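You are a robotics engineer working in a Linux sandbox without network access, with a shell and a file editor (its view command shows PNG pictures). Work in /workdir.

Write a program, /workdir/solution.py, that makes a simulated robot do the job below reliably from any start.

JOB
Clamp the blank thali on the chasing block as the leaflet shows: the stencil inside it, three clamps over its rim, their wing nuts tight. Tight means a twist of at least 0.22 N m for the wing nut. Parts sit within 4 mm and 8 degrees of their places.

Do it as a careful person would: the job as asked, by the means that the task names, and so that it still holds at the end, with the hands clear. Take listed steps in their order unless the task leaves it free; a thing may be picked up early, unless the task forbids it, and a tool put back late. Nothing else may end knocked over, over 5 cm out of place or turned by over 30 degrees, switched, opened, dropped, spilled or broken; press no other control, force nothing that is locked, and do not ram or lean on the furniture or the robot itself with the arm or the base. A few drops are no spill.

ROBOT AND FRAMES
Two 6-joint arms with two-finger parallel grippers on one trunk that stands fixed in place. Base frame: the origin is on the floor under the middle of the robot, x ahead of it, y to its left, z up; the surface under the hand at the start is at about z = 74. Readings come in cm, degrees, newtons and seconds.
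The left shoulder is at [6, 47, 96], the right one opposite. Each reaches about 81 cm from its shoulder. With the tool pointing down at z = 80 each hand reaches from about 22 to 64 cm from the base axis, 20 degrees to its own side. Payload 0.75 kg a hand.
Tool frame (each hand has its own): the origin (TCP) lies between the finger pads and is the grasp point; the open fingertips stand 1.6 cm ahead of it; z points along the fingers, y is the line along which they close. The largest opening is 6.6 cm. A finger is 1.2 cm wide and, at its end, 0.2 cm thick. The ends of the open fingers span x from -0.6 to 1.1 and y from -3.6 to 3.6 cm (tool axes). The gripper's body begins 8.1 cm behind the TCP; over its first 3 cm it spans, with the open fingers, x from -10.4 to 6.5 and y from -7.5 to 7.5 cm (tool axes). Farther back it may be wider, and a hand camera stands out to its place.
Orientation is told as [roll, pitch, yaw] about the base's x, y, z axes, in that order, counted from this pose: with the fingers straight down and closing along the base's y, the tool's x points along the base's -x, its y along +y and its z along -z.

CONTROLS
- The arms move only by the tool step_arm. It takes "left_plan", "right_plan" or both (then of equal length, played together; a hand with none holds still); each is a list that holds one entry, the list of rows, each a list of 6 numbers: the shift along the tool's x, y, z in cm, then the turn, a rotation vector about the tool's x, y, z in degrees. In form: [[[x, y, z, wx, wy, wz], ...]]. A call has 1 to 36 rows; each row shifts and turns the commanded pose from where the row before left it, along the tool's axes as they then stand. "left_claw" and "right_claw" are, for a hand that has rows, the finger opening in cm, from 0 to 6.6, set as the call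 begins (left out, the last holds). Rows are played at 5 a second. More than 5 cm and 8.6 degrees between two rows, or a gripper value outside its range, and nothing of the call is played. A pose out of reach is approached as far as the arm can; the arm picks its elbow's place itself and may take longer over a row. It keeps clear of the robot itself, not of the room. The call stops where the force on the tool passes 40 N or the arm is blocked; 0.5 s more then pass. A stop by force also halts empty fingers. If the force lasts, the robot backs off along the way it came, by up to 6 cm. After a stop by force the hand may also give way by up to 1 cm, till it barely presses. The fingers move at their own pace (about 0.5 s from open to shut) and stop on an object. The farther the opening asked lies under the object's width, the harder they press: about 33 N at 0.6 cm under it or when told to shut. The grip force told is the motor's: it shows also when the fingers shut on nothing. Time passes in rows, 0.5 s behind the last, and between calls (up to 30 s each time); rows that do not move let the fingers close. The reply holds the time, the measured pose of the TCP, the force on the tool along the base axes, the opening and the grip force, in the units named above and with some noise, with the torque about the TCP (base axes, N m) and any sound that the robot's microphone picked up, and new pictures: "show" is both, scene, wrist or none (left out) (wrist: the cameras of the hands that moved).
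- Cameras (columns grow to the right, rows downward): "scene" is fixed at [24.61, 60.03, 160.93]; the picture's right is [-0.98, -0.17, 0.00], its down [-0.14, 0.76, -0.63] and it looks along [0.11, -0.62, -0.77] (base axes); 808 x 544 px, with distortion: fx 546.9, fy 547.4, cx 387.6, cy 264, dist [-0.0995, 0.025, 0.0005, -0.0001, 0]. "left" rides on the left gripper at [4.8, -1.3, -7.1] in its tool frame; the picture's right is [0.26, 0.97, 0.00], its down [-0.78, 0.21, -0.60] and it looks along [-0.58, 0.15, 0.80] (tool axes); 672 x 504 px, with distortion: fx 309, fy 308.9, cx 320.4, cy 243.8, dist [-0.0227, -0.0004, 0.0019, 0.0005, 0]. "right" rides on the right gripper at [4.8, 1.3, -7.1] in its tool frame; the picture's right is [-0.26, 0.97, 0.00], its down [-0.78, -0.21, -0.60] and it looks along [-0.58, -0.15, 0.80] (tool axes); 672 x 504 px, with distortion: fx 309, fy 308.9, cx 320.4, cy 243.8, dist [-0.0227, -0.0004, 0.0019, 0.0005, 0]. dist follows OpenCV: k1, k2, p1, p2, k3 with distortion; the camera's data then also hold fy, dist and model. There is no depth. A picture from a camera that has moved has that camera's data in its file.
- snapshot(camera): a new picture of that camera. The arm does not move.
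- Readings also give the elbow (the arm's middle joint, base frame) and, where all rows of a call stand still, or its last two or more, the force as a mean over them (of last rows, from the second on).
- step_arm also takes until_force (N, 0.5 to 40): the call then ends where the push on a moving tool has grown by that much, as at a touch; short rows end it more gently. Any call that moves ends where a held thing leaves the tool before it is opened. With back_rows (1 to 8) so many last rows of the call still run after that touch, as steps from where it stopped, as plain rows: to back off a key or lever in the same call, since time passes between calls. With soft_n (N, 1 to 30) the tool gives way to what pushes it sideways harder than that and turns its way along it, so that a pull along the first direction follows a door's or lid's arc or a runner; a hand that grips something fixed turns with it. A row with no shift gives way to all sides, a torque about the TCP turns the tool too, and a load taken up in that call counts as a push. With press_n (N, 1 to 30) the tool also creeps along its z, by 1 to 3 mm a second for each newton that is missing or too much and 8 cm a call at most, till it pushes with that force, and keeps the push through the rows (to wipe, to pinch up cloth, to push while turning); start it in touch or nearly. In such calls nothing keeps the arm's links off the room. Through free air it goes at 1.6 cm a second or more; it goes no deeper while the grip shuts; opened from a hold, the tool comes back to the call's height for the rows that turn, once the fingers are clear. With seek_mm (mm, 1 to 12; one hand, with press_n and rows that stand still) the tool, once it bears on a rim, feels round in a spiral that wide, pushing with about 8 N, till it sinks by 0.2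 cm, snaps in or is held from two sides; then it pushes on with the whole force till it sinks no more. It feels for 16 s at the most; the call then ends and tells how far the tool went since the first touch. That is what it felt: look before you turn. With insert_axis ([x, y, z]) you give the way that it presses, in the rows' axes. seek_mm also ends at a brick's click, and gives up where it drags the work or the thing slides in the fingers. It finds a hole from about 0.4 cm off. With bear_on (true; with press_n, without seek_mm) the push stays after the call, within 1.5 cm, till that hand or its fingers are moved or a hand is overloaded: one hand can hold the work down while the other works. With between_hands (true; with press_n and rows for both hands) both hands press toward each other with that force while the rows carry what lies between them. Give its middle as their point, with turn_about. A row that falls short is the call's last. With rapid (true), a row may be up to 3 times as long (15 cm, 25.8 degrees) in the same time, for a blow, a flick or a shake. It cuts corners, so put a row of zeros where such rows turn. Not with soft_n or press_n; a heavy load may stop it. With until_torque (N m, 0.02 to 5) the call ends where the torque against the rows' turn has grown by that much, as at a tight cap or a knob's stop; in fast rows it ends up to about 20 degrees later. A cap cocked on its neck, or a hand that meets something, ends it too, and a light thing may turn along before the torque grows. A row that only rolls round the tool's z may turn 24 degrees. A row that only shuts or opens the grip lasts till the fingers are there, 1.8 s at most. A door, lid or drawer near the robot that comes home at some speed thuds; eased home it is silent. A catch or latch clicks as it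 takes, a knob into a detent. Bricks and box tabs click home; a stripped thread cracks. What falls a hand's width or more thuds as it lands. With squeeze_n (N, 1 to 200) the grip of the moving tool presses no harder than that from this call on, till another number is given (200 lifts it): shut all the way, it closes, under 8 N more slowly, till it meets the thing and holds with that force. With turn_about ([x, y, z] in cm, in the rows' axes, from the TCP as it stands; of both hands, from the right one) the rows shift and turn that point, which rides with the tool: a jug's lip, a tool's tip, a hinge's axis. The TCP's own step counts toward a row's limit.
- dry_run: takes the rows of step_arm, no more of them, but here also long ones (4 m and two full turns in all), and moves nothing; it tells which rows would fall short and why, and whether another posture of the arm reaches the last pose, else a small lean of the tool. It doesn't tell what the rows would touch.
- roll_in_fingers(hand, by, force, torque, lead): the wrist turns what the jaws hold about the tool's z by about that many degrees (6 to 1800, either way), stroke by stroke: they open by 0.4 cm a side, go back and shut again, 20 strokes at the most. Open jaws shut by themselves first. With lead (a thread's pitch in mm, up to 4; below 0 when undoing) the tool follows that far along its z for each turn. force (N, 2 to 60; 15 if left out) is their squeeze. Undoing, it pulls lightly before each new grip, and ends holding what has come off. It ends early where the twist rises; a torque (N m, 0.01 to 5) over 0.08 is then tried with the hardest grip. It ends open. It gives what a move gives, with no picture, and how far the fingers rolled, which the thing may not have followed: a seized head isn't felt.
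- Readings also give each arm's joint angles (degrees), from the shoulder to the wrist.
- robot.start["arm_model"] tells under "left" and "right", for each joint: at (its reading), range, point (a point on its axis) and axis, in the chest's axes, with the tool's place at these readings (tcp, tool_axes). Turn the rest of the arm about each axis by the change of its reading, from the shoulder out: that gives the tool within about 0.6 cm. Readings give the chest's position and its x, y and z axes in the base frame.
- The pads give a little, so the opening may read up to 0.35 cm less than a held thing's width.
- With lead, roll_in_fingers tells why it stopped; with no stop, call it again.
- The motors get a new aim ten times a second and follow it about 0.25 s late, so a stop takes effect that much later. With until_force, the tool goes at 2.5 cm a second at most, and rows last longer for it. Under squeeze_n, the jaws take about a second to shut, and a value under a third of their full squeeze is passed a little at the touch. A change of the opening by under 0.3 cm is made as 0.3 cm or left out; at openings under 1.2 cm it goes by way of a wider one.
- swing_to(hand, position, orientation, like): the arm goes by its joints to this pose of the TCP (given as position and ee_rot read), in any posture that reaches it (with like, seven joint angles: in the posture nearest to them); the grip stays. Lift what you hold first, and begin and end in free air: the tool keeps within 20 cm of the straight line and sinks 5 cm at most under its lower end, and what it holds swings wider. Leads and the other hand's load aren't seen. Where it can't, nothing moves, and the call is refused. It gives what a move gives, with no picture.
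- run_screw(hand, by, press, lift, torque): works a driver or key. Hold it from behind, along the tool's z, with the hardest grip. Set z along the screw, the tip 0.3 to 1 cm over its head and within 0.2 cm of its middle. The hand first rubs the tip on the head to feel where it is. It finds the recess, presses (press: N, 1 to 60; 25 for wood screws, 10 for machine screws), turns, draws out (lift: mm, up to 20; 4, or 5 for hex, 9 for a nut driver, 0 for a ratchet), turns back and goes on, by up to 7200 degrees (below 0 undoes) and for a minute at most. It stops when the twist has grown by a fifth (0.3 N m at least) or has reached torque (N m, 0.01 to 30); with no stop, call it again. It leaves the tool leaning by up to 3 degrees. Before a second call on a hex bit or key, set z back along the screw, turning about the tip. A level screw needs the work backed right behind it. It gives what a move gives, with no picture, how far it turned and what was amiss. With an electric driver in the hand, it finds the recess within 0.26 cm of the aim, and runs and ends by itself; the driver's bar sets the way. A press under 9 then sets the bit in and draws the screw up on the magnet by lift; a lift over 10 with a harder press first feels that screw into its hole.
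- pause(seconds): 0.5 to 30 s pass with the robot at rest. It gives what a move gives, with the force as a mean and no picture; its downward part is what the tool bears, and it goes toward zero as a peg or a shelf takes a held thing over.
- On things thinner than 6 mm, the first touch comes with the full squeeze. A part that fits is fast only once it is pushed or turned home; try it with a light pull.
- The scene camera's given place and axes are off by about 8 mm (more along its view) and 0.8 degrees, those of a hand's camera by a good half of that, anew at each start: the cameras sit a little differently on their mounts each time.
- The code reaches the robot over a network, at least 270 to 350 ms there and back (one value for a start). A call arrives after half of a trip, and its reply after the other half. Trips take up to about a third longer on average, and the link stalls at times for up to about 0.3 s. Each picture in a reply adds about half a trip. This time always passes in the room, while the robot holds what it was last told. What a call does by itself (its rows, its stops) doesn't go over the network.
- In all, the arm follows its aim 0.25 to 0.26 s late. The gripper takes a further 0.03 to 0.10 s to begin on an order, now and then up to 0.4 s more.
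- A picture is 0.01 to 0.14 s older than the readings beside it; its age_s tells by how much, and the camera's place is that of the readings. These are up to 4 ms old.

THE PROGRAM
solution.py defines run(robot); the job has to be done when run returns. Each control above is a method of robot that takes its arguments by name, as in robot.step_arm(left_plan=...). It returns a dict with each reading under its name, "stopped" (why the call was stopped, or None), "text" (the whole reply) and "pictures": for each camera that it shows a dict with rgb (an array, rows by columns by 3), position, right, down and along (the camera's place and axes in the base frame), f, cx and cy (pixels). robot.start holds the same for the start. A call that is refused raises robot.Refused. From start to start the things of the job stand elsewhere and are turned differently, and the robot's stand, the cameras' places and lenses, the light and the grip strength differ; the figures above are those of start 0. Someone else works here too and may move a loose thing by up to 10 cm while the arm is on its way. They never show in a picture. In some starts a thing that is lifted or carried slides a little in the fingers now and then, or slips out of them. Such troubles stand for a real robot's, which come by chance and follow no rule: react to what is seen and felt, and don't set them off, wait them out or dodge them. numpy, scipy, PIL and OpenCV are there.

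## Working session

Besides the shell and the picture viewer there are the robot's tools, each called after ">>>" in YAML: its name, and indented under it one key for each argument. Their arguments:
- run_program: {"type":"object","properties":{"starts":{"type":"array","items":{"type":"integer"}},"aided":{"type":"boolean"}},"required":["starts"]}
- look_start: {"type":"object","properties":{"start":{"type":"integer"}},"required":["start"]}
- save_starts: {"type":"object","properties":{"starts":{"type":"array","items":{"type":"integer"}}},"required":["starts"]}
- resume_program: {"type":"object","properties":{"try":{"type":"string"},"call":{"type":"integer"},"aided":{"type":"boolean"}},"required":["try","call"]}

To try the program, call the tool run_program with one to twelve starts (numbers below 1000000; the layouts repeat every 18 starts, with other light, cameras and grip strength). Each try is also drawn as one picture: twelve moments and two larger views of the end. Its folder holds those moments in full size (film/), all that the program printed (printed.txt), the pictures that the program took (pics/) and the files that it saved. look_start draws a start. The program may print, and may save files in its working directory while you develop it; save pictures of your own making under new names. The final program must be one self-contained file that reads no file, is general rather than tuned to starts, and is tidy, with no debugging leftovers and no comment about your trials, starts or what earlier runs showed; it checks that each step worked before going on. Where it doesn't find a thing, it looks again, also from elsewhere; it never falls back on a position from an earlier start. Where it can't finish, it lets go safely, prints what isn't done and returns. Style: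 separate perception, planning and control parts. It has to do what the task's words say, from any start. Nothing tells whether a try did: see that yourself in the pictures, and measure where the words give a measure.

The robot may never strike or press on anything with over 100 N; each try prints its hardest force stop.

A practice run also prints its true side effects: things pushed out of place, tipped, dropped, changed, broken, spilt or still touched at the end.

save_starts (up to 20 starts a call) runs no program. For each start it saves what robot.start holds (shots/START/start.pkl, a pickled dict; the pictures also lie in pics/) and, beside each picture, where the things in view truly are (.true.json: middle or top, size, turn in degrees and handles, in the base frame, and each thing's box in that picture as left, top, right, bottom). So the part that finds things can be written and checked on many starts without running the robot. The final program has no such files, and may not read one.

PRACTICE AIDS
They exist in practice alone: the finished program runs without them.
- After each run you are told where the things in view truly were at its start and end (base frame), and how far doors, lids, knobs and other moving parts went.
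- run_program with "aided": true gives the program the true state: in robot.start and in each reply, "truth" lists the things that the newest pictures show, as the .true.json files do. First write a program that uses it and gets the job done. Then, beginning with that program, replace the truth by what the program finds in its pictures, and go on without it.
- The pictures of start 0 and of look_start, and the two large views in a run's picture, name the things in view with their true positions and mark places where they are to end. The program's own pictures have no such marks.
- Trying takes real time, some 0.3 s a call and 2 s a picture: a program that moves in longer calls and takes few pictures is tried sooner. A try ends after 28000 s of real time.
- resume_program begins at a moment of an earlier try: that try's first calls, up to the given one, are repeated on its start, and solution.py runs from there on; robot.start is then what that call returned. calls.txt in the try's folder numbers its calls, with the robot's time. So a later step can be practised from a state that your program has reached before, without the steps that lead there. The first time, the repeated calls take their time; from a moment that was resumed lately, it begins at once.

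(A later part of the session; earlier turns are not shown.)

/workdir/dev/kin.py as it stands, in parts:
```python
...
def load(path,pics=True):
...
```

View /workdir/runs/038_start227/film.png

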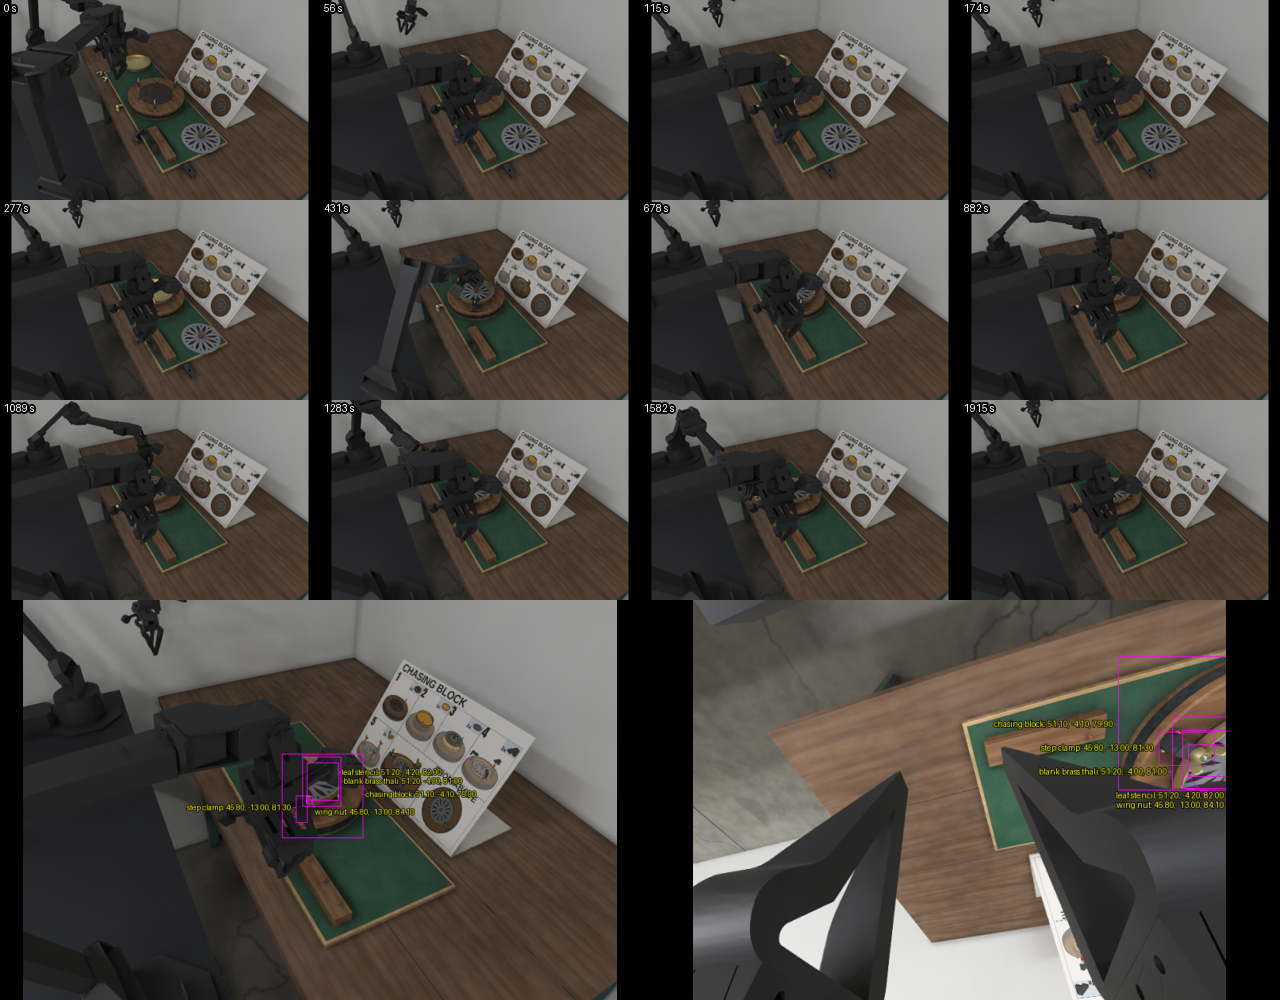

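View /workdir/view/g.png

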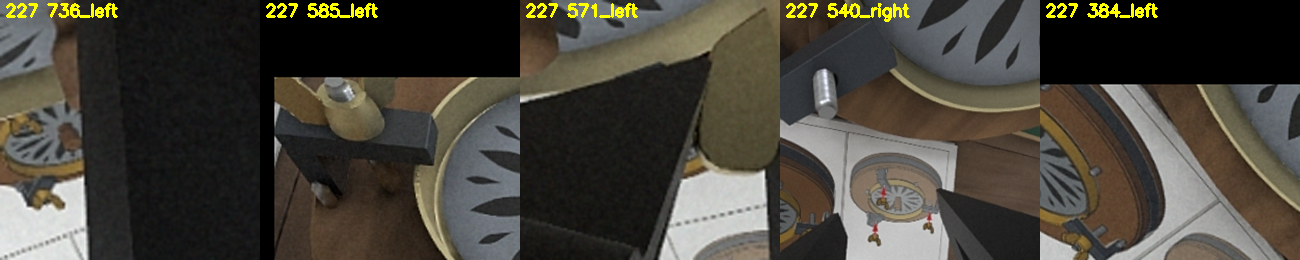

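```bash
cd /workdir && cat src/i_job.py
```

```text
# ======================================================================================
# The job
# ======================================================================================

SURVEY = ((30, 38), (50, 38), (50, 20), (30, 20), (28, 2), (46, 2))
PARKING = {side: shift(29, np.sign(place[1]) * 41, 102) @ DOWN for side, place in SHOULDER.items()}
STEPS, PATIENCE = 70, 12
HOVER, TIGHT = .8, .6
WIGGLES = (0, 0, 4, -4, 8, -8, 0)


def note(*words):
    pass


class Eyes:
    """Moves the hands about in free air, and keeps the scene up to date with their cameras."""

    def __init__(self, rig):
        self.rig, self.arms, self.calibration = rig, list(rig.arms.values()), rig.calibration
        self.scene, self.lost = Scene(rig.calibration), None

    def travel(self, arm, goal, alone=True, **options):
        """Go to a pose by a free route; alone means that the other hand is parked first."""
        other = self.arms[arm is self.arms[0]]
        if alone:
            self.park(other)
        balls = hand_balls(arm.side, OPEN)
        if arm.load:
            points = apply(arm.load.pose, arm.load.kind.shape.vertices[::2])
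            balls = np.r_[balls, np.c_[points, np.full(len(points), .3)]]
        path = route(arm.side, arm.joints, inverse(arm.side, goal), self.scene.hazards() + [(HAND, other.tool)], balls)
        stop = self.rig.follow({arm: paced(arm.side, path, 2.2 if arm.load else 3.5)}, **options)
        if stop:
            raise Trouble(f'stopped on the way: {stop}')

    def park(self, arm):
        if norm(spot(arm.tool) - spot(PARKING[arm.side])) > 4:
            self.travel(arm, PARKING[arm.side], alone=False)

    def look(self, arm, target, distance, slant=0., earlier=()):
        eyes = [spot(view.pose) for view in earlier]
        goal = viewpoint(arm, self.scene.hazards(), np.array(target, float), distance, slant, eyes)
        self.travel(arm, goal, claws=None if arm.load else {arm: OPEN}, look=True)
        return self.rig.view(arm)

    def survey(self, arm):
        return (self.look(arm, (x, y * arm.outward, TABLE_HEIGHT + 1), 32) for x, y in SURVEY)

    def nearest_arm(self, place):
        return min(self.arms, key=lambda arm: norm(place - SHOULDER[arm.side]) + .3 * norm(place - spot(arm.tool)))

    def calibrate(self):
        """Learn the cameras' mounts and the joints' errors, and find the block and the board."""
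        shots = []
        for arm in self.arms:
            self.park(arm)
        for arm in self.arms[::-1]:
            pictures = [self.rig.robot.start['pictures'][arm.side]]
            for _ in self.survey(arm):
                pictures.append(arm.picture)
                shots.append((arm, arm.picture, arm.readings, arm.gap))
            self.calibration.mount[arm.side] = camera_mount(pictures, self.calibration.mount[arm.side])
            arm.cast = colour_cast([View(picture, None) for picture in pictures[1:]])
            if self.scene.home is None:
                self.scene.home = self.discover_block(arm)
            views, qualities = [], []
            for distance, slant in ((34, 10), (28, 30), (24, 30), (28, 40), (24, 30)):
                views.append(self.look(arm, spot(self.scene.block, (0, 0, 4)), distance, slant, views))
                shots.append((arm, arm.picture, arm.readings, arm.gap))
                qualities.append(self.sight_block(arm, views[-1], search=len(views) < 3).quality)
            if np.median(qualities) < .5:
                self.scene.home = None
                raise Trouble(f'the {arm.side} camera does not make out the block')
        views = [arm.view_of(*shot) for arm, *shot in shots]
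        self.scene.board, self.scene.home = find_board(views, self.scene.block).pose, self.scene.block
        return views

    def discover_block(self, arm):
        """Search the middle of the table for the block, from one place after another."""
        for x, y in ((46, -2), (36, -12), (56, -8), (46, 12)):
            place = (x, y, TABLE_HEIGHT + BOARD_HEIGHT)
            found = block_in(self.look(arm, place, 32), shift(*place), 22)
            if found.quality > .6:
                self.calibration.block_moved(found.pose, 10, 30)
                return found.pose
        raise Trouble('the block is not to be seen')

    def sight_block(self, arm, view, search=False):
        """The block's pose as this view shows it. The sighting also refines the calibration."""
        block, hiding = self.scene.block, arm.carried
        found = work_in(view, self.scene, block, hiding)
        if search and found.quality < .72:
            pose = block_in(view, block, 12).pose
            pose = pose @ rot('z', -120 * round(yaw(inv(block) @ pose) / 120))
            found = best([found, work_in(view, self.scene, pose, hiding)])
        note('block', found.quality, found.count, untwist(inv(block) @ found.pose))
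        if found.quality > .5 and found.count > 40:
            self.calibration.update(arm.side, arm.readings, inv(view.pose) @ found.pose, found.information)
        return found

    def find_block(self, arm):
        """Look at the block from one side after another, till it is made out."""
        views = []
        for _ in range(4):
            views.append(self.look(arm, spot(self.scene.block, (0, 0, 4)), 26, 25, views))
            if self.sight_block(arm, views[-1], search=True).quality > .6:
                return
        raise Trouble('the block is not where it was')

    def sight_part(self, arm, part, opening):
        """A loose part's pose as the hand above it sees it. Where a finger hides it, the hand opens for a look;
        a part that stays hidden is left to the check of the grip."""
        view, things = self.rig.view(arm), self.scene.solids()
        hidden = len(view.edges(part.kind.shape, part.pose, things)[0]) < 50 and part.kind.small
        if hidden and clearance(things, arm.tool, hand_balls(arm.side, OPEN)) > .3:
            self.rig.hold([arm], 3, claws={arm: OPEN}, look=True)
            view = self.rig.view(arm)
            self.rig.hold([arm], 3, claws={arm: opening})
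        if hidden and len(view.edges(part.kind.shape, part.pose, things)[0]) < 40:
            return Fit(part.pose, 1.)
        return lying_part_in(view, part, things)

    def inspect(self, kind, place):
        """Look closely at a place, and enter a part of this kind that is there; tell whether it fills a seat."""
        arm, views = self.nearest_arm(place), []
        for slant in (0, 35, 35, 25, 45, 15):
            views.append(self.look(arm, place, 16 if kind.small else 24, slant, views))
            if len(views) >= 3:
                found = (small_part_in if kind.small else disc_in)(views, kind, place, self.scene.solids())
                note('inspect', kind.name, place, found.quality, spot(found.pose), tilt(found.pose))
                if not .3 < found.quality < .58:
                    break
        pose = grounded(kind.shape, found.pose, self.scene.solids())
        return found.quality > .48 and self.scene.enter(kind, pose, self.scene.block)

    def take_stock(self, views):
        """Inspect the places where these views hint at parts that are still missing."""
        for kind in KINDS:
            for place in self.scene.candidates(views, kind):
                known = any(p.kind is kind and norm((p.middle - place)[:2]) < 2.6 for p in self.scene.loose)
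                if self.scene.missing(kind) and not known:
                    self.inspect(kind, place)

    def restock(self, kind):
        """While a part of this kind is missing, look where one was last seen, survey the table with either hand,
        then look at the free seats."""
        views, lost, self.lost = [], self.lost, None
        if lost and lost.kind is kind and self.scene.missing(kind):
            self.inspect(kind, lost.middle)
        for arm in self.arms[::1 if kind in (THALIS, NUTS) else -1]:
            if self.scene.missing(kind):
                views += self.survey(arm)
                self.take_stock(views)
        for stud in self.scene.free_studs(kind):
            if self.scene.missing(kind):
                self.inspect(kind, spot(self.scene.block @ kind.seats(stud)[0], kind.shape.middle))


class Job:
    """The leaflet's steps, each checked, with recovery from whatever goes wrong on the way."""

    def __init__(self, robot):
        self.rig = Rig(robot)
        self.eyes = Eyes(self.rig)
        self.arms, self.scene = self.eyes.arms, self.eyes.scene
        self.failures, self.rests, self.setbacks, self.last_trouble = [], 0, 0, None

    def work(self):
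        """Take the steps in their order; after trouble, get clear and go on from the state that is found."""
        shaken = False
        for _ in range(STEPS):
            try:
                if shaken:
                    self.recover()
                shaken = False
                if not self.step():
                    return
            except SETBACKS as trouble:
                note('TROUBLE', repr(trouble))
                shaken, self.setbacks, self.last_trouble = True, self.setbacks + 1, trouble
                self.get_clear()
                if self.setbacks == PATIENCE:
                    return

    def finish(self):
        """Set down whatever is still held, and take both hands away."""
        for arm in self.arms:
            with suppress(*SETBACKS):
                if arm.load:
                    self.put_down(arm, arm.load.origin)
        with suppress(*SETBACKS):
            if self.scene.astray:
                self.move_block(self.scene.home)
        self.get_clear()
        for arm in self.arms:
            with suppress(*SETBACKS):
                self.eyes.park(arm)

    def undone(self):
        scene = self.scene
        left = [f'{len(scene.free_studs(kind))} {kind.name} not in place' for kind in KINDS if scene.free_studs(kind)]
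        left += ['1 wing nut not tight' for nut in scene.on_block(NUTS) if not nut.tight]
        return left + ['the block not back in its place'] * bool(scene.astray)

    def step(self):
        """Do the next thing that is due; tell whether there was one."""
        scene = self.scene
        slack = [nut for nut in scene.on_block(NUTS) if not nut.tight]
        due = [kind for kind in KINDS if scene.free_studs(kind)]
        if scene.board is None:
            self.eyes.take_stock(self.eyes.calibrate())
        elif slack:
            self.tighten(slack[0])
        elif due:
            self.advance(due[0])
        else:
            return False
        return True

    def get_clear(self):
        """Lift the hands off the work; an empty one opens first."""
        for arm in self.arms:
            with suppress(*SETBACKS):
                if arm.load and arm.gap < .08:
                    arm.load = None
                if not arm.load:
                    self.rig.hold([arm], 3, claws={arm: arm.gap + 1.3})
                rise = np.clip(self.scene.block[2, 3] + 15 - spot(arm.tool)[2], 0, STANDOFF)
                if rise > 0:
                    self.rig.line(arm, withdrawn(arm.tool, rise))

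    def recover(self):
        """Put back what a hand still holds, and see where the block is now."""
        for arm in self.arms:
            if arm.load:
                self.put_down(arm, arm.load.origin)
        if self.scene.board is not None:
            self.eyes.find_block(self.eyes.nearest_arm(spot(self.scene.block)))

    # ---- moving the block ----

    def move_block(self, stance):
        """Bring the block to a stance; tell whether it had to be moved."""
        for strokes in range(10):
            left, leeway = untwist(inv(self.scene.block) @ stance), min(strokes, 5)
            if abs(left[5]) < 5 + leeway and norm(left[:2]) < 1 + .3 * leeway:
                return strokes > 0
            self.stroke(stance)
        raise Trouble('the block does not move')

    def stroke(self, stance):
        """Hold two studs and carry the block toward a stance, as far as the arms get in one go."""
        start = self.scene.block
        goal, holds = plan_stroke(self.arms, self.scene, stance, self.failures)
        self.failures += holds
        note('STROKE', untwist(inv(start) @ goal), untwist(inv(start) @ stance), [lean_of(h).round() for h in holds])
        for arm, hold in zip(self.arms, holds):
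            self.eyes.travel(arm, withdrawn(start @ hold, STANDOFF), alone=arm is self.arms[0],
                             claws={arm: HANDLE_GAP}, look=True)
            self.eyes.sight_block(arm, self.rig.view(arm))
            self.descend(arm, self.scene.block @ hold, 2.)
            note('handle', spot(arm.tool) - spot(self.scene.block @ hold))
        self.rig.hold(self.arms, 6, claws=dict.fromkeys(self.arms, 0))
        note('gaps', [arm.gap for arm in self.arms])
        start = block = aimed = self.scene.block
        holds = [inv(start) @ arm.tool for arm in self.arms]
        for _ in range(3 if min(arm.gap for arm in self.arms) > .4 else 0):
            way = untwist(inv(block) @ goal) * (1, 1, 0, 0, 0, 1)
            rows = max(abs(way[5]) / 3, norm(way[:2]) / .6)
            if rows < 1:
                break
            way *= 1 if block is start else min(1, 4 / rows)
            blocks = aimed @ twist(np.linspace(0, 1, int(rows) + 3)[1:, None] * way)
            paths = {arm: inverse(arm.side, blocks @ hold) for arm, hold in zip(self.arms, holds)}
            stop = self.rig.follow(paths, free=False)
            aimed, block = blocks[-1], held_block(start, holds, [arm.tool for arm in self.arms])
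            note('turned', stop, untwist(inv(goal) @ block), *[self.rig.robot.last[a.side + '_ft_force'] for a in self.arms])
            if stop:
                break
        self.rig.relax(self.arms)
        self.rig.hold(self.arms, 3, claws=dict.fromkeys(self.arms, HANDLE_GAP))
        self.rig.follow({arm: straight(arm.side, arm.tool, withdrawn(arm.tool, STANDOFF), 5) for arm in self.arms})
        self.rig.calibration.block_moved(block, 1, 5)
        self.eyes.find_block(self.arms[1])
        if abs(yaw(inv(goal) @ self.scene.block)) < 8:
            del self.failures[-2:]
        for part in self.scene.loose:
            if norm((part.middle - spot(start))[:2]) < BLOCK_RADIUS:
                part.pose = self.scene.block @ inv(start) @ part.pose
        note('stroke', untwist(inv(goal) @ self.scene.block), untwist(inv(self.scene.home) @ self.scene.block))

    def descend(self, arm, tool, free):
        """Come down on a pose from above, correcting the way while still so far off."""
        self.rig.line(arm, withdrawn(tool, free), 1.2)
        self.rig.settle(arm, withdrawn(tool, free), .15, .3, 3)
        self.rig.line(arm, tool, .6, free=False)
        self.rig.nudge(arm, tool)

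    # ---- moving a part ----

    def advance(self, kind):
        """One try at getting a further part of this kind onto its seat."""
        self.eyes.restock(kind)
        if not self.scene.free_studs(kind):
            return
        plan = plan_transfer(self.arms, kind, self.scene, self.failures, 2 * self.rests)
        if plan.arm is None:
            self.scene.loose = [part for part in self.scene.loose if part.kind is not kind]
            raise Trouble(f'no {kind.name} within reach')
        note('PLAN', kind.name, plan.arm.side, plan.cost, 'seated', plan.seated, 'move', untwist(inv(self.scene.block) @ plan.stance)[[0, 1, 5]], 'at', plan.part.middle, tilt(plan.part.pose), 'width', plan.grasp.widths, 'shown', plan.grasp.shown, 'leans', lean_of(plan.part.pose @ inv(plan.grasp.grips)), lean_of(plan.target @ inv(plan.grasp.grips)))
        if self.move_block(plan.stance):
            return
        self.pick(plan.arm, plan.part, plan.grasp)
        if plan.seated:
            self.mount(plan.arm, plan.stud)
        else:
            self.lay_down(plan.arm)
            self.failures.pop()

    def pick(self, arm, part, grasp):
        """Check from above that the part still lies there, grip it, lift it and check the grip."""
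        kind, tool = part.kind, part.pose @ inv(grasp.grips)
        self.failures.append(inv(grasp.grips))
        self.eyes.travel(arm, withdrawn(tool, STANDOFF), claws={arm: grasp.openings}, look=True)
        self.scene.loose.remove(part)
        self.eyes.lost = part
        seen = self.eyes.sight_part(arm, part, grasp.openings)
        change = spot(seen.pose @ inv(part.pose) @ tool) - spot(tool)
        note('pre', seen.quality, seen.count, change)
        if seen.quality < .4 or norm(change) > 1.2:
            raise Trouble(f'the {kind.name} is no longer there')
        tool = shift(*change) @ tool
        self.descend(arm, shift(z=-.2) @ tool, 1.7)
        miss = spot(inv(arm.tool) @ tool)
        note('down', spot(arm.tool) - spot(tool))
        self.rig.hold([arm], 4, claws={arm: 0})
        note('gap', arm.gap, grasp.widths)
        load = Load(kind, shift(miss[0], 0, miss[2]) @ grasp.grips, grasp.widths, grasp.openings, grasp.shown, arm.tool)
        if not load.fills(arm.gap):
            self.rig.hold([arm], 3, claws={arm: grasp.openings})
            raise Trouble(f'the fingers miss the {kind.name}')
        arm.load = load
        self.rig.line(arm, shift(z=STANDOFF + 1) @ arm.tool, 1.2, look=True)
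        self.check_grip(arm)

    def check_grip(self, arm):
        """Feel that the part is still there and, if it shows, measure how it lies in the fingers."""
        load = arm.load
        if not load.fills(arm.gap):
            raise Trouble(f'the {load.kind.name} has slipped')
        if load.shown > .3:
            seen = held_part_in(self.rig.view(arm), load.kind, arm.tool, load.pose)
            note('grip', seen.quality, seen.count, arm.gap, untwist(inv(arm.tool @ PADS) @ seen.pose @ inv(load.pose) @ PADS))
            if seen.quality < .4:
                raise Trouble(f'the {load.kind.name} is not well in the fingers')
            load.pose = inv(arm.tool) @ seen.pose

    def carry(self, arm, pose):
        self.eyes.travel(arm, pose @ inv(arm.load.pose), look=True)

    def aim(self, arm, seat):
        """From one picture: the tool's pose that puts the part on its seat, and how far off the part is now."""
        load = arm.load
        self.check_grip(arm)
        self.eyes.sight_block(arm, self.rig.view(arm))
        block = work_in(self.rig.view(arm), self.scene, self.scene.block, arm.carried,
                        ((.15, .15, .08), (.2, .2, 1)), self.scene.block @ seat)
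        if block.quality < .33 and block.count > 40:
            raise Trouble('the block is not where it was')
        held, seat = arm.tool @ load.pose, (block.pose if block.quality > .45 else self.scene.block) @ seat
        if load.kind in (THALIS, NUTS):
            seat = seat @ rot('z', yaw(inv(seat) @ held))
        note('aim', block.quality, block.count, spot(inv(self.scene.block) @ block.pose), untwist(inv(seat) @ held))
        return seat @ inv(load.pose), untwist(inv(seat) @ held)

    def mount(self, arm, stud):
        """Bring the load over its seat, line it up by sight, lower it, let go and check it."""
        load, kind = arm.load, arm.load.kind
        plan = plan_mount(arm, Part(kind, arm.tool @ load.pose), Grasps.of(load), self.scene,
                          [stud], self.scene.block[None], np.zeros(1))
        note('mount', plan.cost, plan.stud)
        if plan.cost > 9 + 2 * self.rests:
            return self.lay_down(arm)
        self.carry(arm, self.scene.block @ shift(z=kind.entry) @ plan.target)
        goal, off = self.aim(arm, plan.target)
        for attempt in range(6):
            self.rig.line(arm, shift(z=kind.contact + HOVER + .4) @ goal, .8)
            for _ in range(3):
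                self.rig.settle(arm, shift(z=kind.contact + HOVER) @ goal, .12, .25, 4)
                goal, off = self.aim(arm, plan.target)
                if norm(off[:2]) < .2 and norm(off[3:]) < 2.5:
                    break
            if self.lower(arm, goal) < (kind.drop if attempt > 1 else .4) or not kind.small:
                break
            goal, off = self.aim(arm, plan.target)
        else:
            raise Trouble(f'the {kind.name} does not go onto its seat')
        turn = yaw(inv(self.scene.block @ plan.target) @ arm.tool @ load.pose) if kind is NUTS else 0
        self.release(arm)
        self.check_seat(arm, kind, plan.target @ rot('z', turn))

    def lower(self, arm, goal):
        """Go down in short steps, making up for the arm's drift; where a small part does not follow,
        wiggle it and feel sideways. A large one is not pressed, as it would slide. Tell how high it stays."""
        load, small = arm.load, arm.load.kind.small
        seat, floor = spot(goal @ load.pose), -.1 if small else .15
        height, stalls, bias = spot(arm.tool @ load.pose)[2] - seat[2], 0, np.zeros(3)
        while stalls < (len(WIGGLES) if small else 4) and load.fills(arm.gap):
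            aside = spot(rot('z', 137 * stalls), (.08 * small * max(stalls - 2, 0) ** .5, 0, 0))
            step = (.3 if height > load.kind.contact else .45) + .1 * min(stalls, 4)
            place = aside + bias + max(height - step, floor) * UP
            self.rig.line(arm, shift(*place) @ turn_about(seat, UP, small * WIGGLES[stalls]) @ goal, .3, free=False)
            miss = spot(arm.tool @ load.pose) - seat
            note('lower', stalls, miss, bias[:2], arm.gap)
            if miss[2] > load.kind.contact - .2 or not small:
                bias = np.clip(bias + .7 * (aside - miss) * (1, 1, 0), -.35, .35)
            height, stalls = min(height, miss[2]), 0 if miss[2] < height - .1 else stalls + 1
            if height < floor + .25 and (small or norm(miss[:2]) < .1):
                break
        return height

    def release(self, arm):
        self.rig.hold([arm], 3, claws={arm: arm.load.opening})
        arm.load = None
        self.rig.line(arm, withdrawn(arm.tool, STANDOFF + 1), 1.2)

    def lay_down(self, arm):
        """Lay the load on the felt, in a pose from which it is easier to seat."""
        load = arm.load
        plan = plan_rest(arm, self.arms, Part(load.kind, arm.tool @ load.pose), Grasps.of(load), self.scene)
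        self.rests += 1
        note('REST', plan.cost)
        if plan.grasp is None:
            return self.put_down(arm, load.origin)
        pose = self.scene.block @ plan.target
        self.carry(arm, shift(z=STANDOFF) @ pose)
        self.check_grip(arm)
        self.put_down(arm, pose @ inv(load.pose))

    def put_down(self, arm, tool):
        """Set the load down with the tool at about this pose, and see how it has come to lie."""
        kind = arm.load.kind
        if norm(spot(arm.tool) - spot(tool)) > STANDOFF + 2:
            self.eyes.travel(arm, shift(z=STANDOFF) @ tool)
        self.rig.line(arm, tool, .8, free=False)
        place = spot(arm.tool @ arm.load.pose, kind.shape.middle)
        self.release(arm)
        self.eyes.inspect(kind, place)

    def check_seat(self, arm, kind, seat):
        """Look at a part that was let go on its seat; it counts as mounted only if it sits right."""
        views, others = [], self.scene.work()
        for slant in (25, 40):
            place = spot(self.scene.block @ seat, kind.shape.middle)
            views.append(self.eyes.look(arm, place, 17 if kind.small else 25, slant, views))
        block = self.scene.block
        block = fit(views, together(others), block, (10, 6, 4, 3), (.4, .5), [(kind.shape, block @ seat)]).pose
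        block = fit(views, BLOCK, block, (4, 3, 2), (.2, .5), others[1:] + [(kind.shape, block @ seat)]).pose
        turns = span(80, 20) if kind is NUTS else (-8, 0, 8)
        seen = best(fit(views, kind.shape, block @ seat @ rot('z', turn), (10, 6, 4, 3, 2), (.4, 8), others)
                    for turn in turns)
        note('SEAT', kind.name, seen.quality, untwist(inv(block @ seat) @ seen.pose))
        if seen.quality < .45:
            self.eyes.find_block(arm)
            seated = self.eyes.inspect(kind, place)
        else:
            seated = self.scene.enter(kind, seen.pose, block)
        if not seated:
            self.scene.play = min(self.scene.play + .03, Scene.MOST_PLAY)
            raise Trouble(f'the {kind.name} does not sit on its seat')
        self.failures, self.rests, self.setbacks = [], 0, 0

    # ---- tightening ----

    def tighten(self, nut):
        """Straddle the wings with the fingers and turn the nut by half turns; when it gets stiff, wring it."""
        arm, stance, attitude = plan_fork(self.arms, self.scene, nut)
        note('FORK', arm.side, untwist(inv(self.scene.block) @ stance)[[0, 1, 5]], lean_of(attitude))
        if self.move_block(stance):
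            return
        self.eyes.travel(arm, shift(z=STANDOFF) @ self.fork_pose(arm, nut, attitude), claws={arm: FORK_GAP}, look=True)
        self.eyes.sight_block(arm, self.rig.view(arm))
        stiff = False
        for k in range(40):
            tool = self.fork_pose(arm, nut, attitude)
            self.rig.settle(arm, rolled_to(arm, shift(z=FORK_LIFT) @ tool, arm.joints[5]), .5, .4, 3)
            self.wind_to(arm, tool, look=True)
            off = self.sight_nut(arm, nut)
            if off is None:
                self.scene.mounted.remove(nut)
                self.eyes.find_block(arm)
                return self.check_seat(arm, NUTS, nut.pose)
            tool = self.fork_pose(arm, nut, attitude)
            if abs(inverse(arm.side, tool)[5] - arm.joints[5]) > 5:
                self.wind_to(arm, tool)
            self.rig.settle(arm, shift(z=FORK_LIFT - .4) @ tool, .3, .7, 3)
            self.rig.line(arm, tool, .7, free=False)
            astride = spot(arm.tool)[2] < spot(tool)[2] + .7
            note('astride' if astride else 'blocked', spot(arm.tool) - spot(tool))
            if astride and k and nut.down and (stiff or abs(off) > 45):
                nut.tight, stiff = self.wring(arm, nut, tool), False
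            elif astride:
                self.rig.nudge(arm, tool)
                stiff = self.spin(arm, nut)
            if nut.tight:
                self.rig.line(arm, shift(z=STANDOFF) @ arm.tool)
                return
        raise Trouble('the nut does not get tight')

    def fork_pose(self, arm, nut, attitude):
        """The tool's pose for the start of a stroke: square to the wings, with the wrist wound back."""
        pose = self.scene.block @ nut.pose
        tool = square_to(fork_tools(pose, attitude), pose[:3, 0])
        return rolled_to(arm, tool, wrap(inverse(arm.side, tool)[5] + 60, 180) - 60)

    def wind_to(self, arm, tool, **options):
        self.rig.roll(arm, inverse(arm.side, tool)[5] - arm.joints[5], 22, **options)

    def sight_nut(self, arm, nut):
        """Renew a mounted nut's pose; tell how far it is turned from the last one, or None if it does not show."""
        block = self.scene.block
        seen = nut_in(self.rig.view(arm), block @ nut.pose, self.scene.work(nut))
        pose, off = inv(block) @ seen.pose, wrap(yaw(inv(block @ nut.pose) @ seen.pose), 180)
        note('nut', seen.quality, off, spot(inv(STUDS[nut.stud]) @ pose), tilt(pose))
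        if seen.quality < .4 or tilt(pose) > 12 or norm((spot(pose) - spot(STUDS[nut.stud]))[:2]) > .8:
            return None
        nut.pose = shift(*spot(pose)) @ rot('z', yaw(pose))
        return off

    def spin(self, arm, nut):
        """Push the wings round with the open fingers; tell whether the nut resisted."""
        start = arm.joints[5]
        stop = self.rig.roll(arm, FORK_END - start, 7 if nut.down else 12, until_torque=.25)
        note('fork', spot(arm.tool) - spot(self.scene.block @ nut.pose), start, arm.joints[5], arm.twisting, str(stop)[:20])
        nut.pose = nut.pose @ rot('z', min(start + FORK_PLAY - arm.joints[5], 0))
        self.rig.roll(arm, max(start - arm.joints[5], -35), 15)
        return bool(stop)

    def wring(self, arm, nut, tool):
        """Pinch the nut's body, next to the wings, and twist it about the stud; tell whether it got tight."""
        self.rig.line(arm, shift(z=-.55) @ tool @ rot('z', 20), free=False)
        self.rig.hold([arm], 3, claws={arm: 0})
        self.rig.relax([arm])
        axis, start, turned = shift(*spot(self.scene.block @ nut.pose)), forward(arm.side, arm.aim + arm.offsets), 0
        while 1.4 < arm.gap < 2.4 and arm.twisting < TIGHT and turned < 80:
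            turned += 4 if arm.twisting < .25 else 2
            tool = axis @ rot('z', -turned) @ inv(axis) @ start
            aims = inverse(arm.side, np.array([tool, tool])) - arm.offsets
            if np.isinf(strain(arm, tool)) or self.rig.command({arm: aims}):
                break
            note('wring', turned, arm.joints[5], arm.gap, arm.twisting)
        tight = arm.twisting >= TIGHT and arm.gap > 1.4
        self.rig.relax([arm])
        self.rig.hold([arm], 2, claws={arm: FORK_GAP})
        return tight


def run(robot):
    """Do the job, leave the hands clear, and say how it went."""
    job = Job(robot)
    job.work()
    job.finish()
    undone = job.undone()
    if undone:
        print(f'Not done: {"; ".join(undone)}. Last trouble: {job.last_trouble}.')
    else:
        print('The thali is clamped, with the stencil inside and all three wing nuts tight.')
```

```bash
cd /workdir && ls runs/038_start227/film; ls runs/038_start227/pics | sort -t_ -k1 -n | grep png | tail -12; tail -5 runs/038_start227/calls.txt | cut -c1-200; grep -n -i "force\|stop" runs/038_start227/calls.txt | grep -v until | head -5 | cut -c1-250
```

```text
00_0s.png
01_56s.png
02_115s.png
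03_174s.png
04_277s.png
05_431s.png
06_678s.png
07_882s.png
08_1089s.png
09_1283s.png
10_1582s.png
11_1915s.png
788_right.png
794_right.png
801_right.png
807_right.png
814_right.png
821_right.png
827_right.png
834_right.png
840_right.png
846_right.png
854_right.png
860_right.png
816 1906.4 s step_arm
817 1907.8 s step_arm
818 1909.4 s step_arm
819 1910.5 s step_arm
820 1914.9 s step_arm
```

```bash
cd /workdir && cat > dev/a_tmp.py <<'E'
import glob,cv2,json,os,numpy as np
d='/workdir/runs/038_start227/pics'
fs=sorted(glob.glob(d+'/*_left.png')+glob.glob(d+'/*_right.png'),key=lambda f:int(os.path.basename(f).split('_')[0]))
fs=[f for f in fs if int(os.path.basename(f).split('_')[0])>=540]
print(len(fs))
ims=[]
for f in fs[:48]:
    c=json.load(open(f[:-3]+'json'))
    im=cv2.resize(cv2.imread(f),(224,168),interpolation=cv2.INTER_AREA)
    cv2.putText(im,os.path.basename(f)[:-4]+' %d,%d'%tuple(np.round(c['position'][:2])),(3,14),0,.45,(0,255,255),1)
    ims.append(im)
while len(ims)%6: ims.append(0*ims[0])
cv2.imwrite('/workdir/view/g.png',np.vstack([np.hstack(ims[i:i+6]) for i in range(0,len(ims),6)]))
E
cd dev && python3 a_tmp.py
```

```text
54
```

View /workdir/view/g.png

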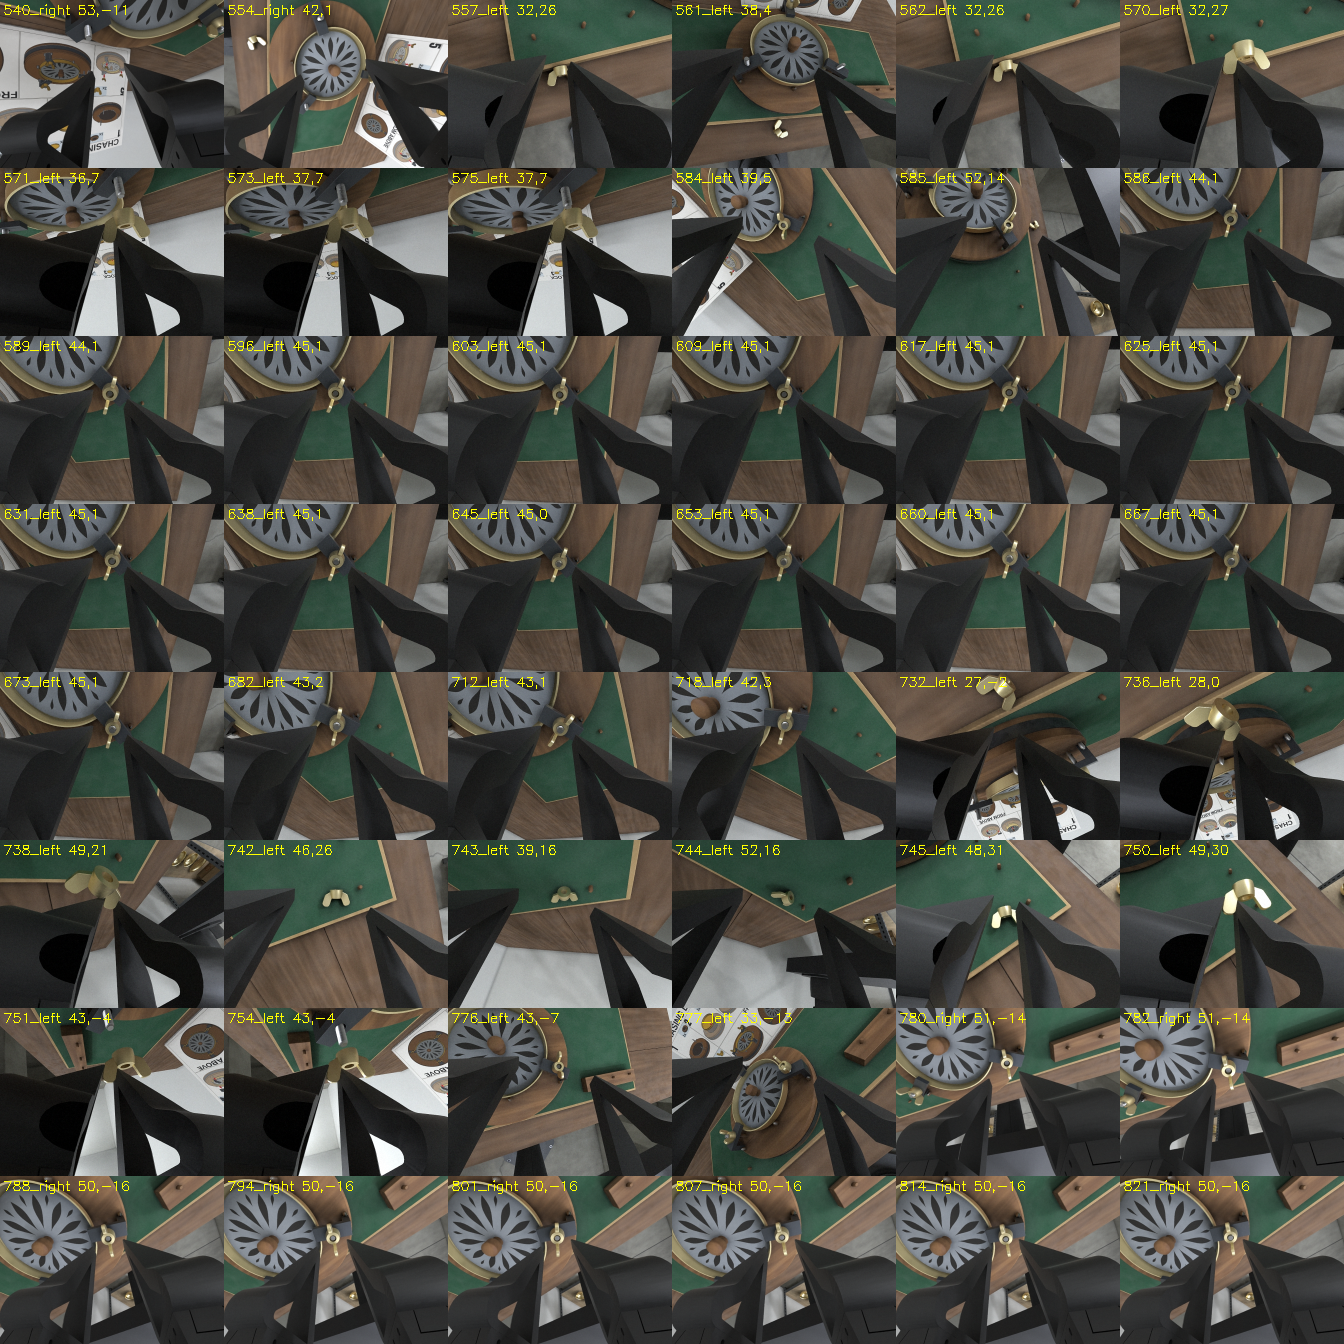

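```bash
cd /workdir && grep -n "note\|debug\|truth\|open(\|pickle\|import \|print(" solution.py; echo; grep -n -i "start\b.*[0-9]\{2,\}\|trial\|earlier run\|run [0-9]" solution.py | grep "#\|\"\"\"" ; echo; cat src/h_control.py; cat dev/n.sh
```

```text
6:from contextlib import suppress
7:from dataclasses import dataclass, field, replace
8:from functools import cache, cached_property
9:from itertools import permutations
11:import cv2
12:import numpy as np
13:from numpy.linalg import inv, norm
14:from scipy.spatial import ConvexHull
15:from scipy.spatial.transform import Rotation
2341:        print(f'Not done: {"; ".join(undone)}. Last trouble: {job.last_trouble}.')
2343:        print('The thali is clamped, with the stencil inside and all three wing nuts tight.')


# ======================================================================================
# Control
# ======================================================================================

class Friction:
    """How far each joint rests from its command: a bias less a half width in its direction of travel."""

    def __init__(self):
        self.state = np.array([[0, .2], [.5, 1.], [.1, .4], [0, .2], [0, .3], [0, .3]])
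        self.doubt = np.tile(np.diag([.4, .25]) ** 2, (6, 1, 1))

    def lag(self, direction):
        return self.state[:, 0] - direction * self.state[:, 1]

    def learn(self, lag, direction, travel):
        self.doubt += np.diag([.06 ** 2 + min(travel / 60, .4) ** 2, .03 ** 2])
        for j in np.flatnonzero(direction):
            h = np.array([1, -direction[j]])
            gain = self.doubt[j] @ h / (h @ self.doubt[j] @ h + .16 ** 2)
            self.state[j] += gain * np.clip(lag[j] - h @ self.state[j], -1, 1)
            self.doubt[j] -= np.outer(gain, h @ self.doubt[j])
        self.state[:, 1] = np.clip(self.state[:, 1], .03, 2)


class Arm:
    """One arm's readings and command. Paths and poses are true ones, with the joint errors taken out."""
    LEAST_STEP, LEAST_ELBOW = np.array([.04, .04, .06, .1, .1, .3]), 27.

    def __init__(self, side, reply, calibration):
        self.side, self.calibration, self.friction = side, calibration, Friction()
        self.outward = np.sign(SHOULDER[side][1])
        self.read(reply)
        self.aim, self.lens, self.cast, self.load = self.readings, self.picture, 0., None
        calibration.mount[side] = inv(self.tool) @ picture_pose(self.picture)

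    def read(self, reply):
        turn = Rotation.from_euler('xyz', reply[self.side + '_ee_rot'], degrees=True).as_matrix()
        self.readings = inverse(self.side, frame(turn @ DOWN[:3, :3], reply[self.side + '_position']))
        self.gap = reply[self.side + '_finger_gap']
        self.torque = np.array(reply[self.side + '_torque'])
        self.picture = (reply.get('pictures') or {}).get(self.side)

    @property
    def offsets(self):
        return self.calibration.offsets(self.side)

    @property
    def mount(self):
        return self.calibration.camera_on_tool(self.side)

    @property
    def joints(self):
        return self.readings + self.offsets

    @property
    def tool(self):
        return forward(self.side, self.joints)

    @property
    def carried(self):
        """The load, if there is one, as a list of (shape, pose) things."""
        return [(self.load.kind.shape, self.tool @ self.load.pose)] if self.load else []

    def view_of(self, picture, readings, gap):
        view = View(picture, self.calibration.camera(self.side, readings), self.cast)
        view.hidden = view.silhouette(finger_shape(gap), view.pose @ inv(self.calibration.mount[self.side]), 4)
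        return view

    def share_shown(self, points, gap):
        """The share of some points in the tool's frame that the camera sees past the fingers."""
        view = self.view_of(self.lens, self.readings, gap)
        return view.cells(view.pixels(apply(inv(self.mount), points)))[2].mean(-1)

    @property
    def twisting(self):
        """The torque against a clockwise roll of the tool."""
        return -self.torque @ self.tool[:3, 2]

    def aims(self, path):
        """Commands that make the joints follow the path in spite of friction, and their last directions."""
        at, aim, direction, aims = self.readings, self.aim, np.zeros(6), []
        for goal in path - self.offsets:
            moving = np.abs(goal - at) > self.LEAST_STEP
            direction = np.where(moving, np.sign(goal - at), direction)
            at = np.where(moving, goal, at)
            aim = np.where(moving, goal - self.friction.lag(direction), aim)
            aims.append(aim)
        return np.array(aims), direction

    def bent(self, aims):
        """Commands kept short of full stretch, where the elbow could snap through and stay there."""
        short = inverse(self.side, forward(self.side, aims), self.LEAST_ELBOW)
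        return np.where(aims[:, 2:3] < self.LEAST_ELBOW, short, aims)

    def rows(self, aims):
        poses = forward(self.side, np.r_[[self.aim], aims])
        return untwist(inv(poses[:-1]) @ poses[1:]).round(5)


def row_load(rows):
    """Each row's size as a share of the largest one allowed."""
    roll_only = (rows[:, :5] == 0).all(1)
    return np.maximum(norm(rows[:, :3], axis=1) / 4.8, norm(rows[:, 3:], axis=1) / np.where(roll_only, 23, 8.3))


class Rig:
    """Both arms, moved through step_arm."""

    def __init__(self, robot):
        self.robot, self.calibration = robot, Calibration()
        self.arms = {side: Arm(side, robot.start, self.calibration) for side in SIDES}

    def command(self, aims, claws=None, look=False, **options):
        """Play joint commands ({arm: rows of angles}); tell why the robot stopped short, if it did."""
        aims = {arm: arm.bent(a) for arm, a in aims.items()}
        loads = np.max([row_load(arm.rows(a)) for arm, a in aims.items()], 0)
        marks = np.concatenate([k + np.linspace(0, 1, int(load * 1.05) + 2)[1:] if load > 1 else [k + 1]
                                for k, load in enumerate(loads)] + [[len(loads)]] * look)
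        aims = {arm: np.stack([np.interp(marks, np.arange(len(a) + 1), joint) for joint in np.r_[[arm.aim], a].T], 1)
                for arm, a in aims.items()}
        options.update({arm.side + '_claw': float(np.clip(gap, 0, OPEN)) for arm, gap in (claws or {}).items()})
        for start in range(0, len(marks), 36):
            part = {arm: a[start:start + 36] for arm, a in aims.items()}
            plans = {arm.side + '_plan': [arm.rows(a).tolist()] for arm, a in part.items()}
            show = 'wrist' if look and start + 36 >= len(marks) else 'none'
            try:
                reply = self.robot.step_arm(show=show, **plans, **options)
            except self.robot.Refused as refusal:
                raise Trouble(f'move refused: {refusal}')
            shortfalls = (line for line in reply['text'].splitlines() if 'out of reach' in line)
            stop = reply['stopped'] or next(shortfalls, None)
            for arm in self.arms.values():
                arm.read(reply)
            for arm, a in part.items():
                arm.aim = arm.readings if stop else a[-1]
            if stop:
                return stop
        return None

    def follow(self, paths, free=True, **options):
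        """Move along joint paths ({arm: path}). Moves in free air teach the friction model."""
        plans = {arm: arm.aims(path) for arm, path in paths.items()}
        before = {arm: arm.readings for arm in paths}
        stop = self.command({arm: aims for arm, (aims, _) in plans.items()}, **options)
        if free and not stop:
            for arm, (_, direction) in plans.items():
                arm.friction.learn(arm.readings - arm.aim, direction, norm((arm.readings - before[arm])[:5]))
        return stop

    def line(self, arm, goal, speed=1., **options):
        """Move the tool straight to a pose, by up to so many cm a row."""
        x = untwist(inv(arm.tool) @ goal)
        n = int(max(norm(x[:3]) / speed, norm(x[3:]) / 5)) + 1
        path = straight(arm.side, arm.tool, goal, n)
        jump = np.abs(np.diff(np.r_[[arm.joints], path], axis=0)).max()
        if path[:, 2].min() < min(20, arm.joints[2] - 1) or jump > 40:
            raise Trouble('the arm cannot go straight there')
        return self.follow({arm: path}, **options)

    def settle(self, arm, goal, within=.08, height=.15, tries=7):
        """Correct the tool's pose in free air till it is close enough."""
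        for _ in range(tries):
            miss = spot(goal) - spot(arm.tool)
            if norm(miss[:2]) < within and abs(miss[2]) < height and norm(untwist(inv(arm.tool) @ goal)[3:]) < 1.2:
                return
            if self.line(arm, goal):
                return

    def nudge(self, arm, goal):
        """Correct what is left of an error where the fingers may be in touch, without pressing deeper."""
        miss = spot(goal) - spot(arm.tool)
        if norm(miss) > .12:
            self.line(arm, shift(*np.clip(.7 * miss, -.2, .2)) @ goal, free=False)

    def roll(self, arm, degrees, pace, **options):
        """Turn the last joint alone, by so many degrees a row."""
        steps = np.linspace(0, degrees, int(abs(degrees) / pace) + 2)[1:]
        return self.command({arm: arm.aim + np.outer(steps, np.eye(6)[5])}, **options)

    def relax(self, arms):
        """Take the strain out of arms that have been pushing, so that they stay put when they let go."""
        aims = {arm: np.linspace(arm.aim, arm.readings - arm.friction.lag(0), 4)[1:] for arm in arms}
        return self.command(aims)

    def hold(self, arms, rows=1, **options):
        return self.command({arm: np.tile(arm.aim, (rows, 1)) for arm in arms}, **options)

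    def view(self, arm):
        """The arm's newest picture, taken now if its last move brought none."""
        if arm.picture is None:
            self.hold([arm], look=True)
        return arm.view_of(arm.picture, arm.readings, arm.gap)
# n.sh run-glob [grep-pattern] : notes of a run
[ -d /workdir/runs/$1 ] && G=/workdir/runs/$1 || G="/workdir/runs/$1*"; for d in $G; do echo "== ${d##*/}"; grep -E "${2:-.}" $d/notes.txt | sed 's/  */ /g; s/\[ /[/g' | cut -c1-${3:-200}; done
```

```bash
cd /workdir && grep -h "wring" runs/033_start156/printed.txt | cut -c1-90 | head -45; echo; grep -i -c "force" runs/033_*/printed.txt; grep -i "force" runs/03[0-3]_*/printed.txt | cut -c1-220 | head -20
```

```text
runs/033_start156/printed.txt:0
runs/033_start160/printed.txt:0
runs/033_start163/printed.txt:0
runs/033_start168/printed.txt:0
runs/033_start169/printed.txt:0
runs/033_start171/printed.txt:0
runs/033_start173/printed.txt:0
runs/033_start175/printed.txt:0
runs/033_start177/printed.txt:0
```

```bash
cd /workdir && sh dev/n.sh 033_start156 'wring|fork' 110 | tail -32; cat dev/x3.py; for d in runs/03[0-3]_*; do grep -H -i "stop" $d/notes.txt | grep -i "force\| N" | cut -c1-230; done | head -20
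```

```text
675 wring 24 4.32 1.63 0.40
676 wring 26 6.16 1.63 0.49
677 wring 28 8.22 1.63 0.44
678 wring 30 10.04 1.63 0.57
679 wring 32 12.54 1.65 0.47
680 wring 34 14.27 1.65 0.54
681 wring 36 16.48 1.66 0.52
682 wring 38 18.47 1.66 0.54
683 wring 40 20.41 1.66 0.62
730 fork [-0.21 -0.13 2.14] -3.31 124.60 0.13 None
736 fork [-0.17 -0.22 2.23] -109.15 124.06 0.07 None
743 fork [-0.05 -0.16 2.12] -109.38 124.49 0.08 None
750 fork [0.19 -0.22 2.48] -109.22 124.26 0.08 None
756 fork [-0.26 -0.02 1.97] -105.91 124.79 0.08 None
762 fork [-0.25 0.06 1.85] -109.47 124.17 0.08 None
769 fork [-0.24 -0.12 2.66] -112.15 124.44 0.02 None
775 fork [-0.37 0.13 1.97] -111.19 124.54 0.05 None
781 fork [-0.53 0.14 1.95] -111.65 124.41 0.07 None
787 fork [-0.44 0.05 2.07] -108.90 124.52 0.07 None
793 fork [-0.36 0.07 2.12] -107.74 124.78 0.06 None
799 fork [-0.31 0.03 2. ] -111.11 124.25 0.06 None
805 fork [-0.1 -0.22 2.13] -109.09 79.23 -0.01 stopped in row 29 (r
813 wring 4 48.42 1.50 0.01
814 wring 8 51.64 0.82 0.27
822 fork [0.09 -0.36 2.67] 25.79 87.37 -0.04 stopped in row 12 (r
831 wring 4 -121.92 1.68 0.18
832 wring 8 -117.93 1.68 0.14
833 wring 12 -114.72 1.69 0.37
834 wring 14 -113.28 1.69 0.52
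835 wring 16 -110.75 1.71 0.46
836 wring 18 -108.93 1.73 0.60
837 wring 20 -107.37 1.76 0.62
from dbg import *
sol.LOUD=('CRASH','END')
@guarded
def run(robot,note):
    job=robot.job=Job(robot);job.work();job.finish()
    note('END',job.undone(),round(time.process_time()))
runs/030_start115/notes.txt:500 turned stopped in row 5 (left hand): the force on the tool passed its limit at 40 N (the readings are from after the stop); the commanded pose is now the measured one [ 0.58  0.12 -0.03  0.    0.   
runs/030_start116/notes.txt:662 TROUBLE Trouble('stopped on the way: stopped in row 5 (left hand): the held thing left the tool; the commanded pose is now the measured one')
runs/030_start131/notes.txt:205 turned stopped in row 5 (left hand): the force on the tool passed its limit at 40 N (the readings are from after the stop); the commanded pose is now the measured one [ 0.91  0.41  0.01  0.    0.   
runs/030_start138/notes.txt:229 turned stopped in row 4 (left hand): the force on the tool passed its limit at 40 N (the readings are from after the stop); the commanded pose is now the measured one [0.39 0.04 0.07 0.   0.   6.73]
runs/030_start143/notes.txt:191 turned stopped in row 6 (left hand): the force on the tool passed its limit at 40 N (the readings are from after the stop); the commanded pose is now the measured one [-0.32 -0.98  0.03  0.    0.   
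runs/031_start130/notes.txt:463 turned stopped in row 4 (left hand): the force on the tool passed its limit at 40 N (the readings are from after the stop); the commanded pose is now the measured one [-0.1  -0.3  -0.05  0.    0.   
runs/031_start137/notes.txt:275 turned stopped in row 4 (left hand): the force on the tool passed its limit at 40 N (the readings are from after the stop); the commanded pose is now the measured one [  0.29  -2.32  -0.05   0.     
runs/031_start138/notes.txt:305 TROUBLE Trouble('stopped on the way: stopped in row 18 (right hand): the arm was blocked; the commanded pose is now the measured one')
runs/031_start149/notes.txt:155 turned stopped in row 17 (left hand): the held thing left the tool; the commanded pose is now the measured one [ 0.5   0.64  0.06  0.    0.   15.67] [-1.4, 1.7, -1.3] [0.0, 0.2, 2.6]
runs/031_start149/notes.txt:227 turned stopped in row 5 (left hand): the force on the tool passed its limit at 40 N (the readings are from after the stop); the commanded pose is now the measured one [ 1.39  0.68  0.01  0.    0.   
runs/031_start149/notes.txt:242 turned stopped in row 12 (left hand): the held thing left the tool; the commanded pose is now the measured one [  0.05  -0.06   0.04   0.     0.   -43.11] [-2.9, 1.6, 0.9] [6.0, 2.7, 5.4]
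runs/031_start149/notes.txt:256 turned stopped in row 17 (right hand): the held thing left the tool; the commanded pose is now the measured one [  0.33  -1.61   0.06   0.     0.   -49.65] [1.6, -1.9, -1.2] [1.8, 0.9, 0.9]
runs/031_start152/notes.txt:104 TROUBLE Trouble('stopped on the way: stopped in row 13 (right hand): the held thing left the tool; the commanded pose is now the measured one')
runs/031_start152/notes.txt:230 turned stopped in row 4 (left hand): the force on the tool passed its limit at 40 N (the readings are from after the stop); the commanded pose is now the measured one [-0.43 -1.85  0.06  0.    0.   
runs/032_start153/notes.txt:176 turned stopped in row 3 (left hand): the force on the tool passed its limit at 40 N (the readings are from after the stop); the commanded pose is now the measured one [ 0.61  0.54 -0.01  0.    0.   
runs/032_start158/notes.txt:208 turned stopped in row 3 (left hand): the force on the tool passed its limit at 40 N (the readings are from after the stop); the commanded pose is now the measured one [-0.52 -1.93  0.02  0.    0.   
runs/032_start168/notes.txt:266 TROUBLE Trouble('stopped on the way: stopped in row 7 (left hand): the held thing left the tool; the commanded pose is now the measured one')
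runs/033_start163/notes.txt:59 TROUBLE Trouble('stopped on the way: stopped in row 5 (left hand): the held thing left the tool; the commanded pose is now the measured one')
```

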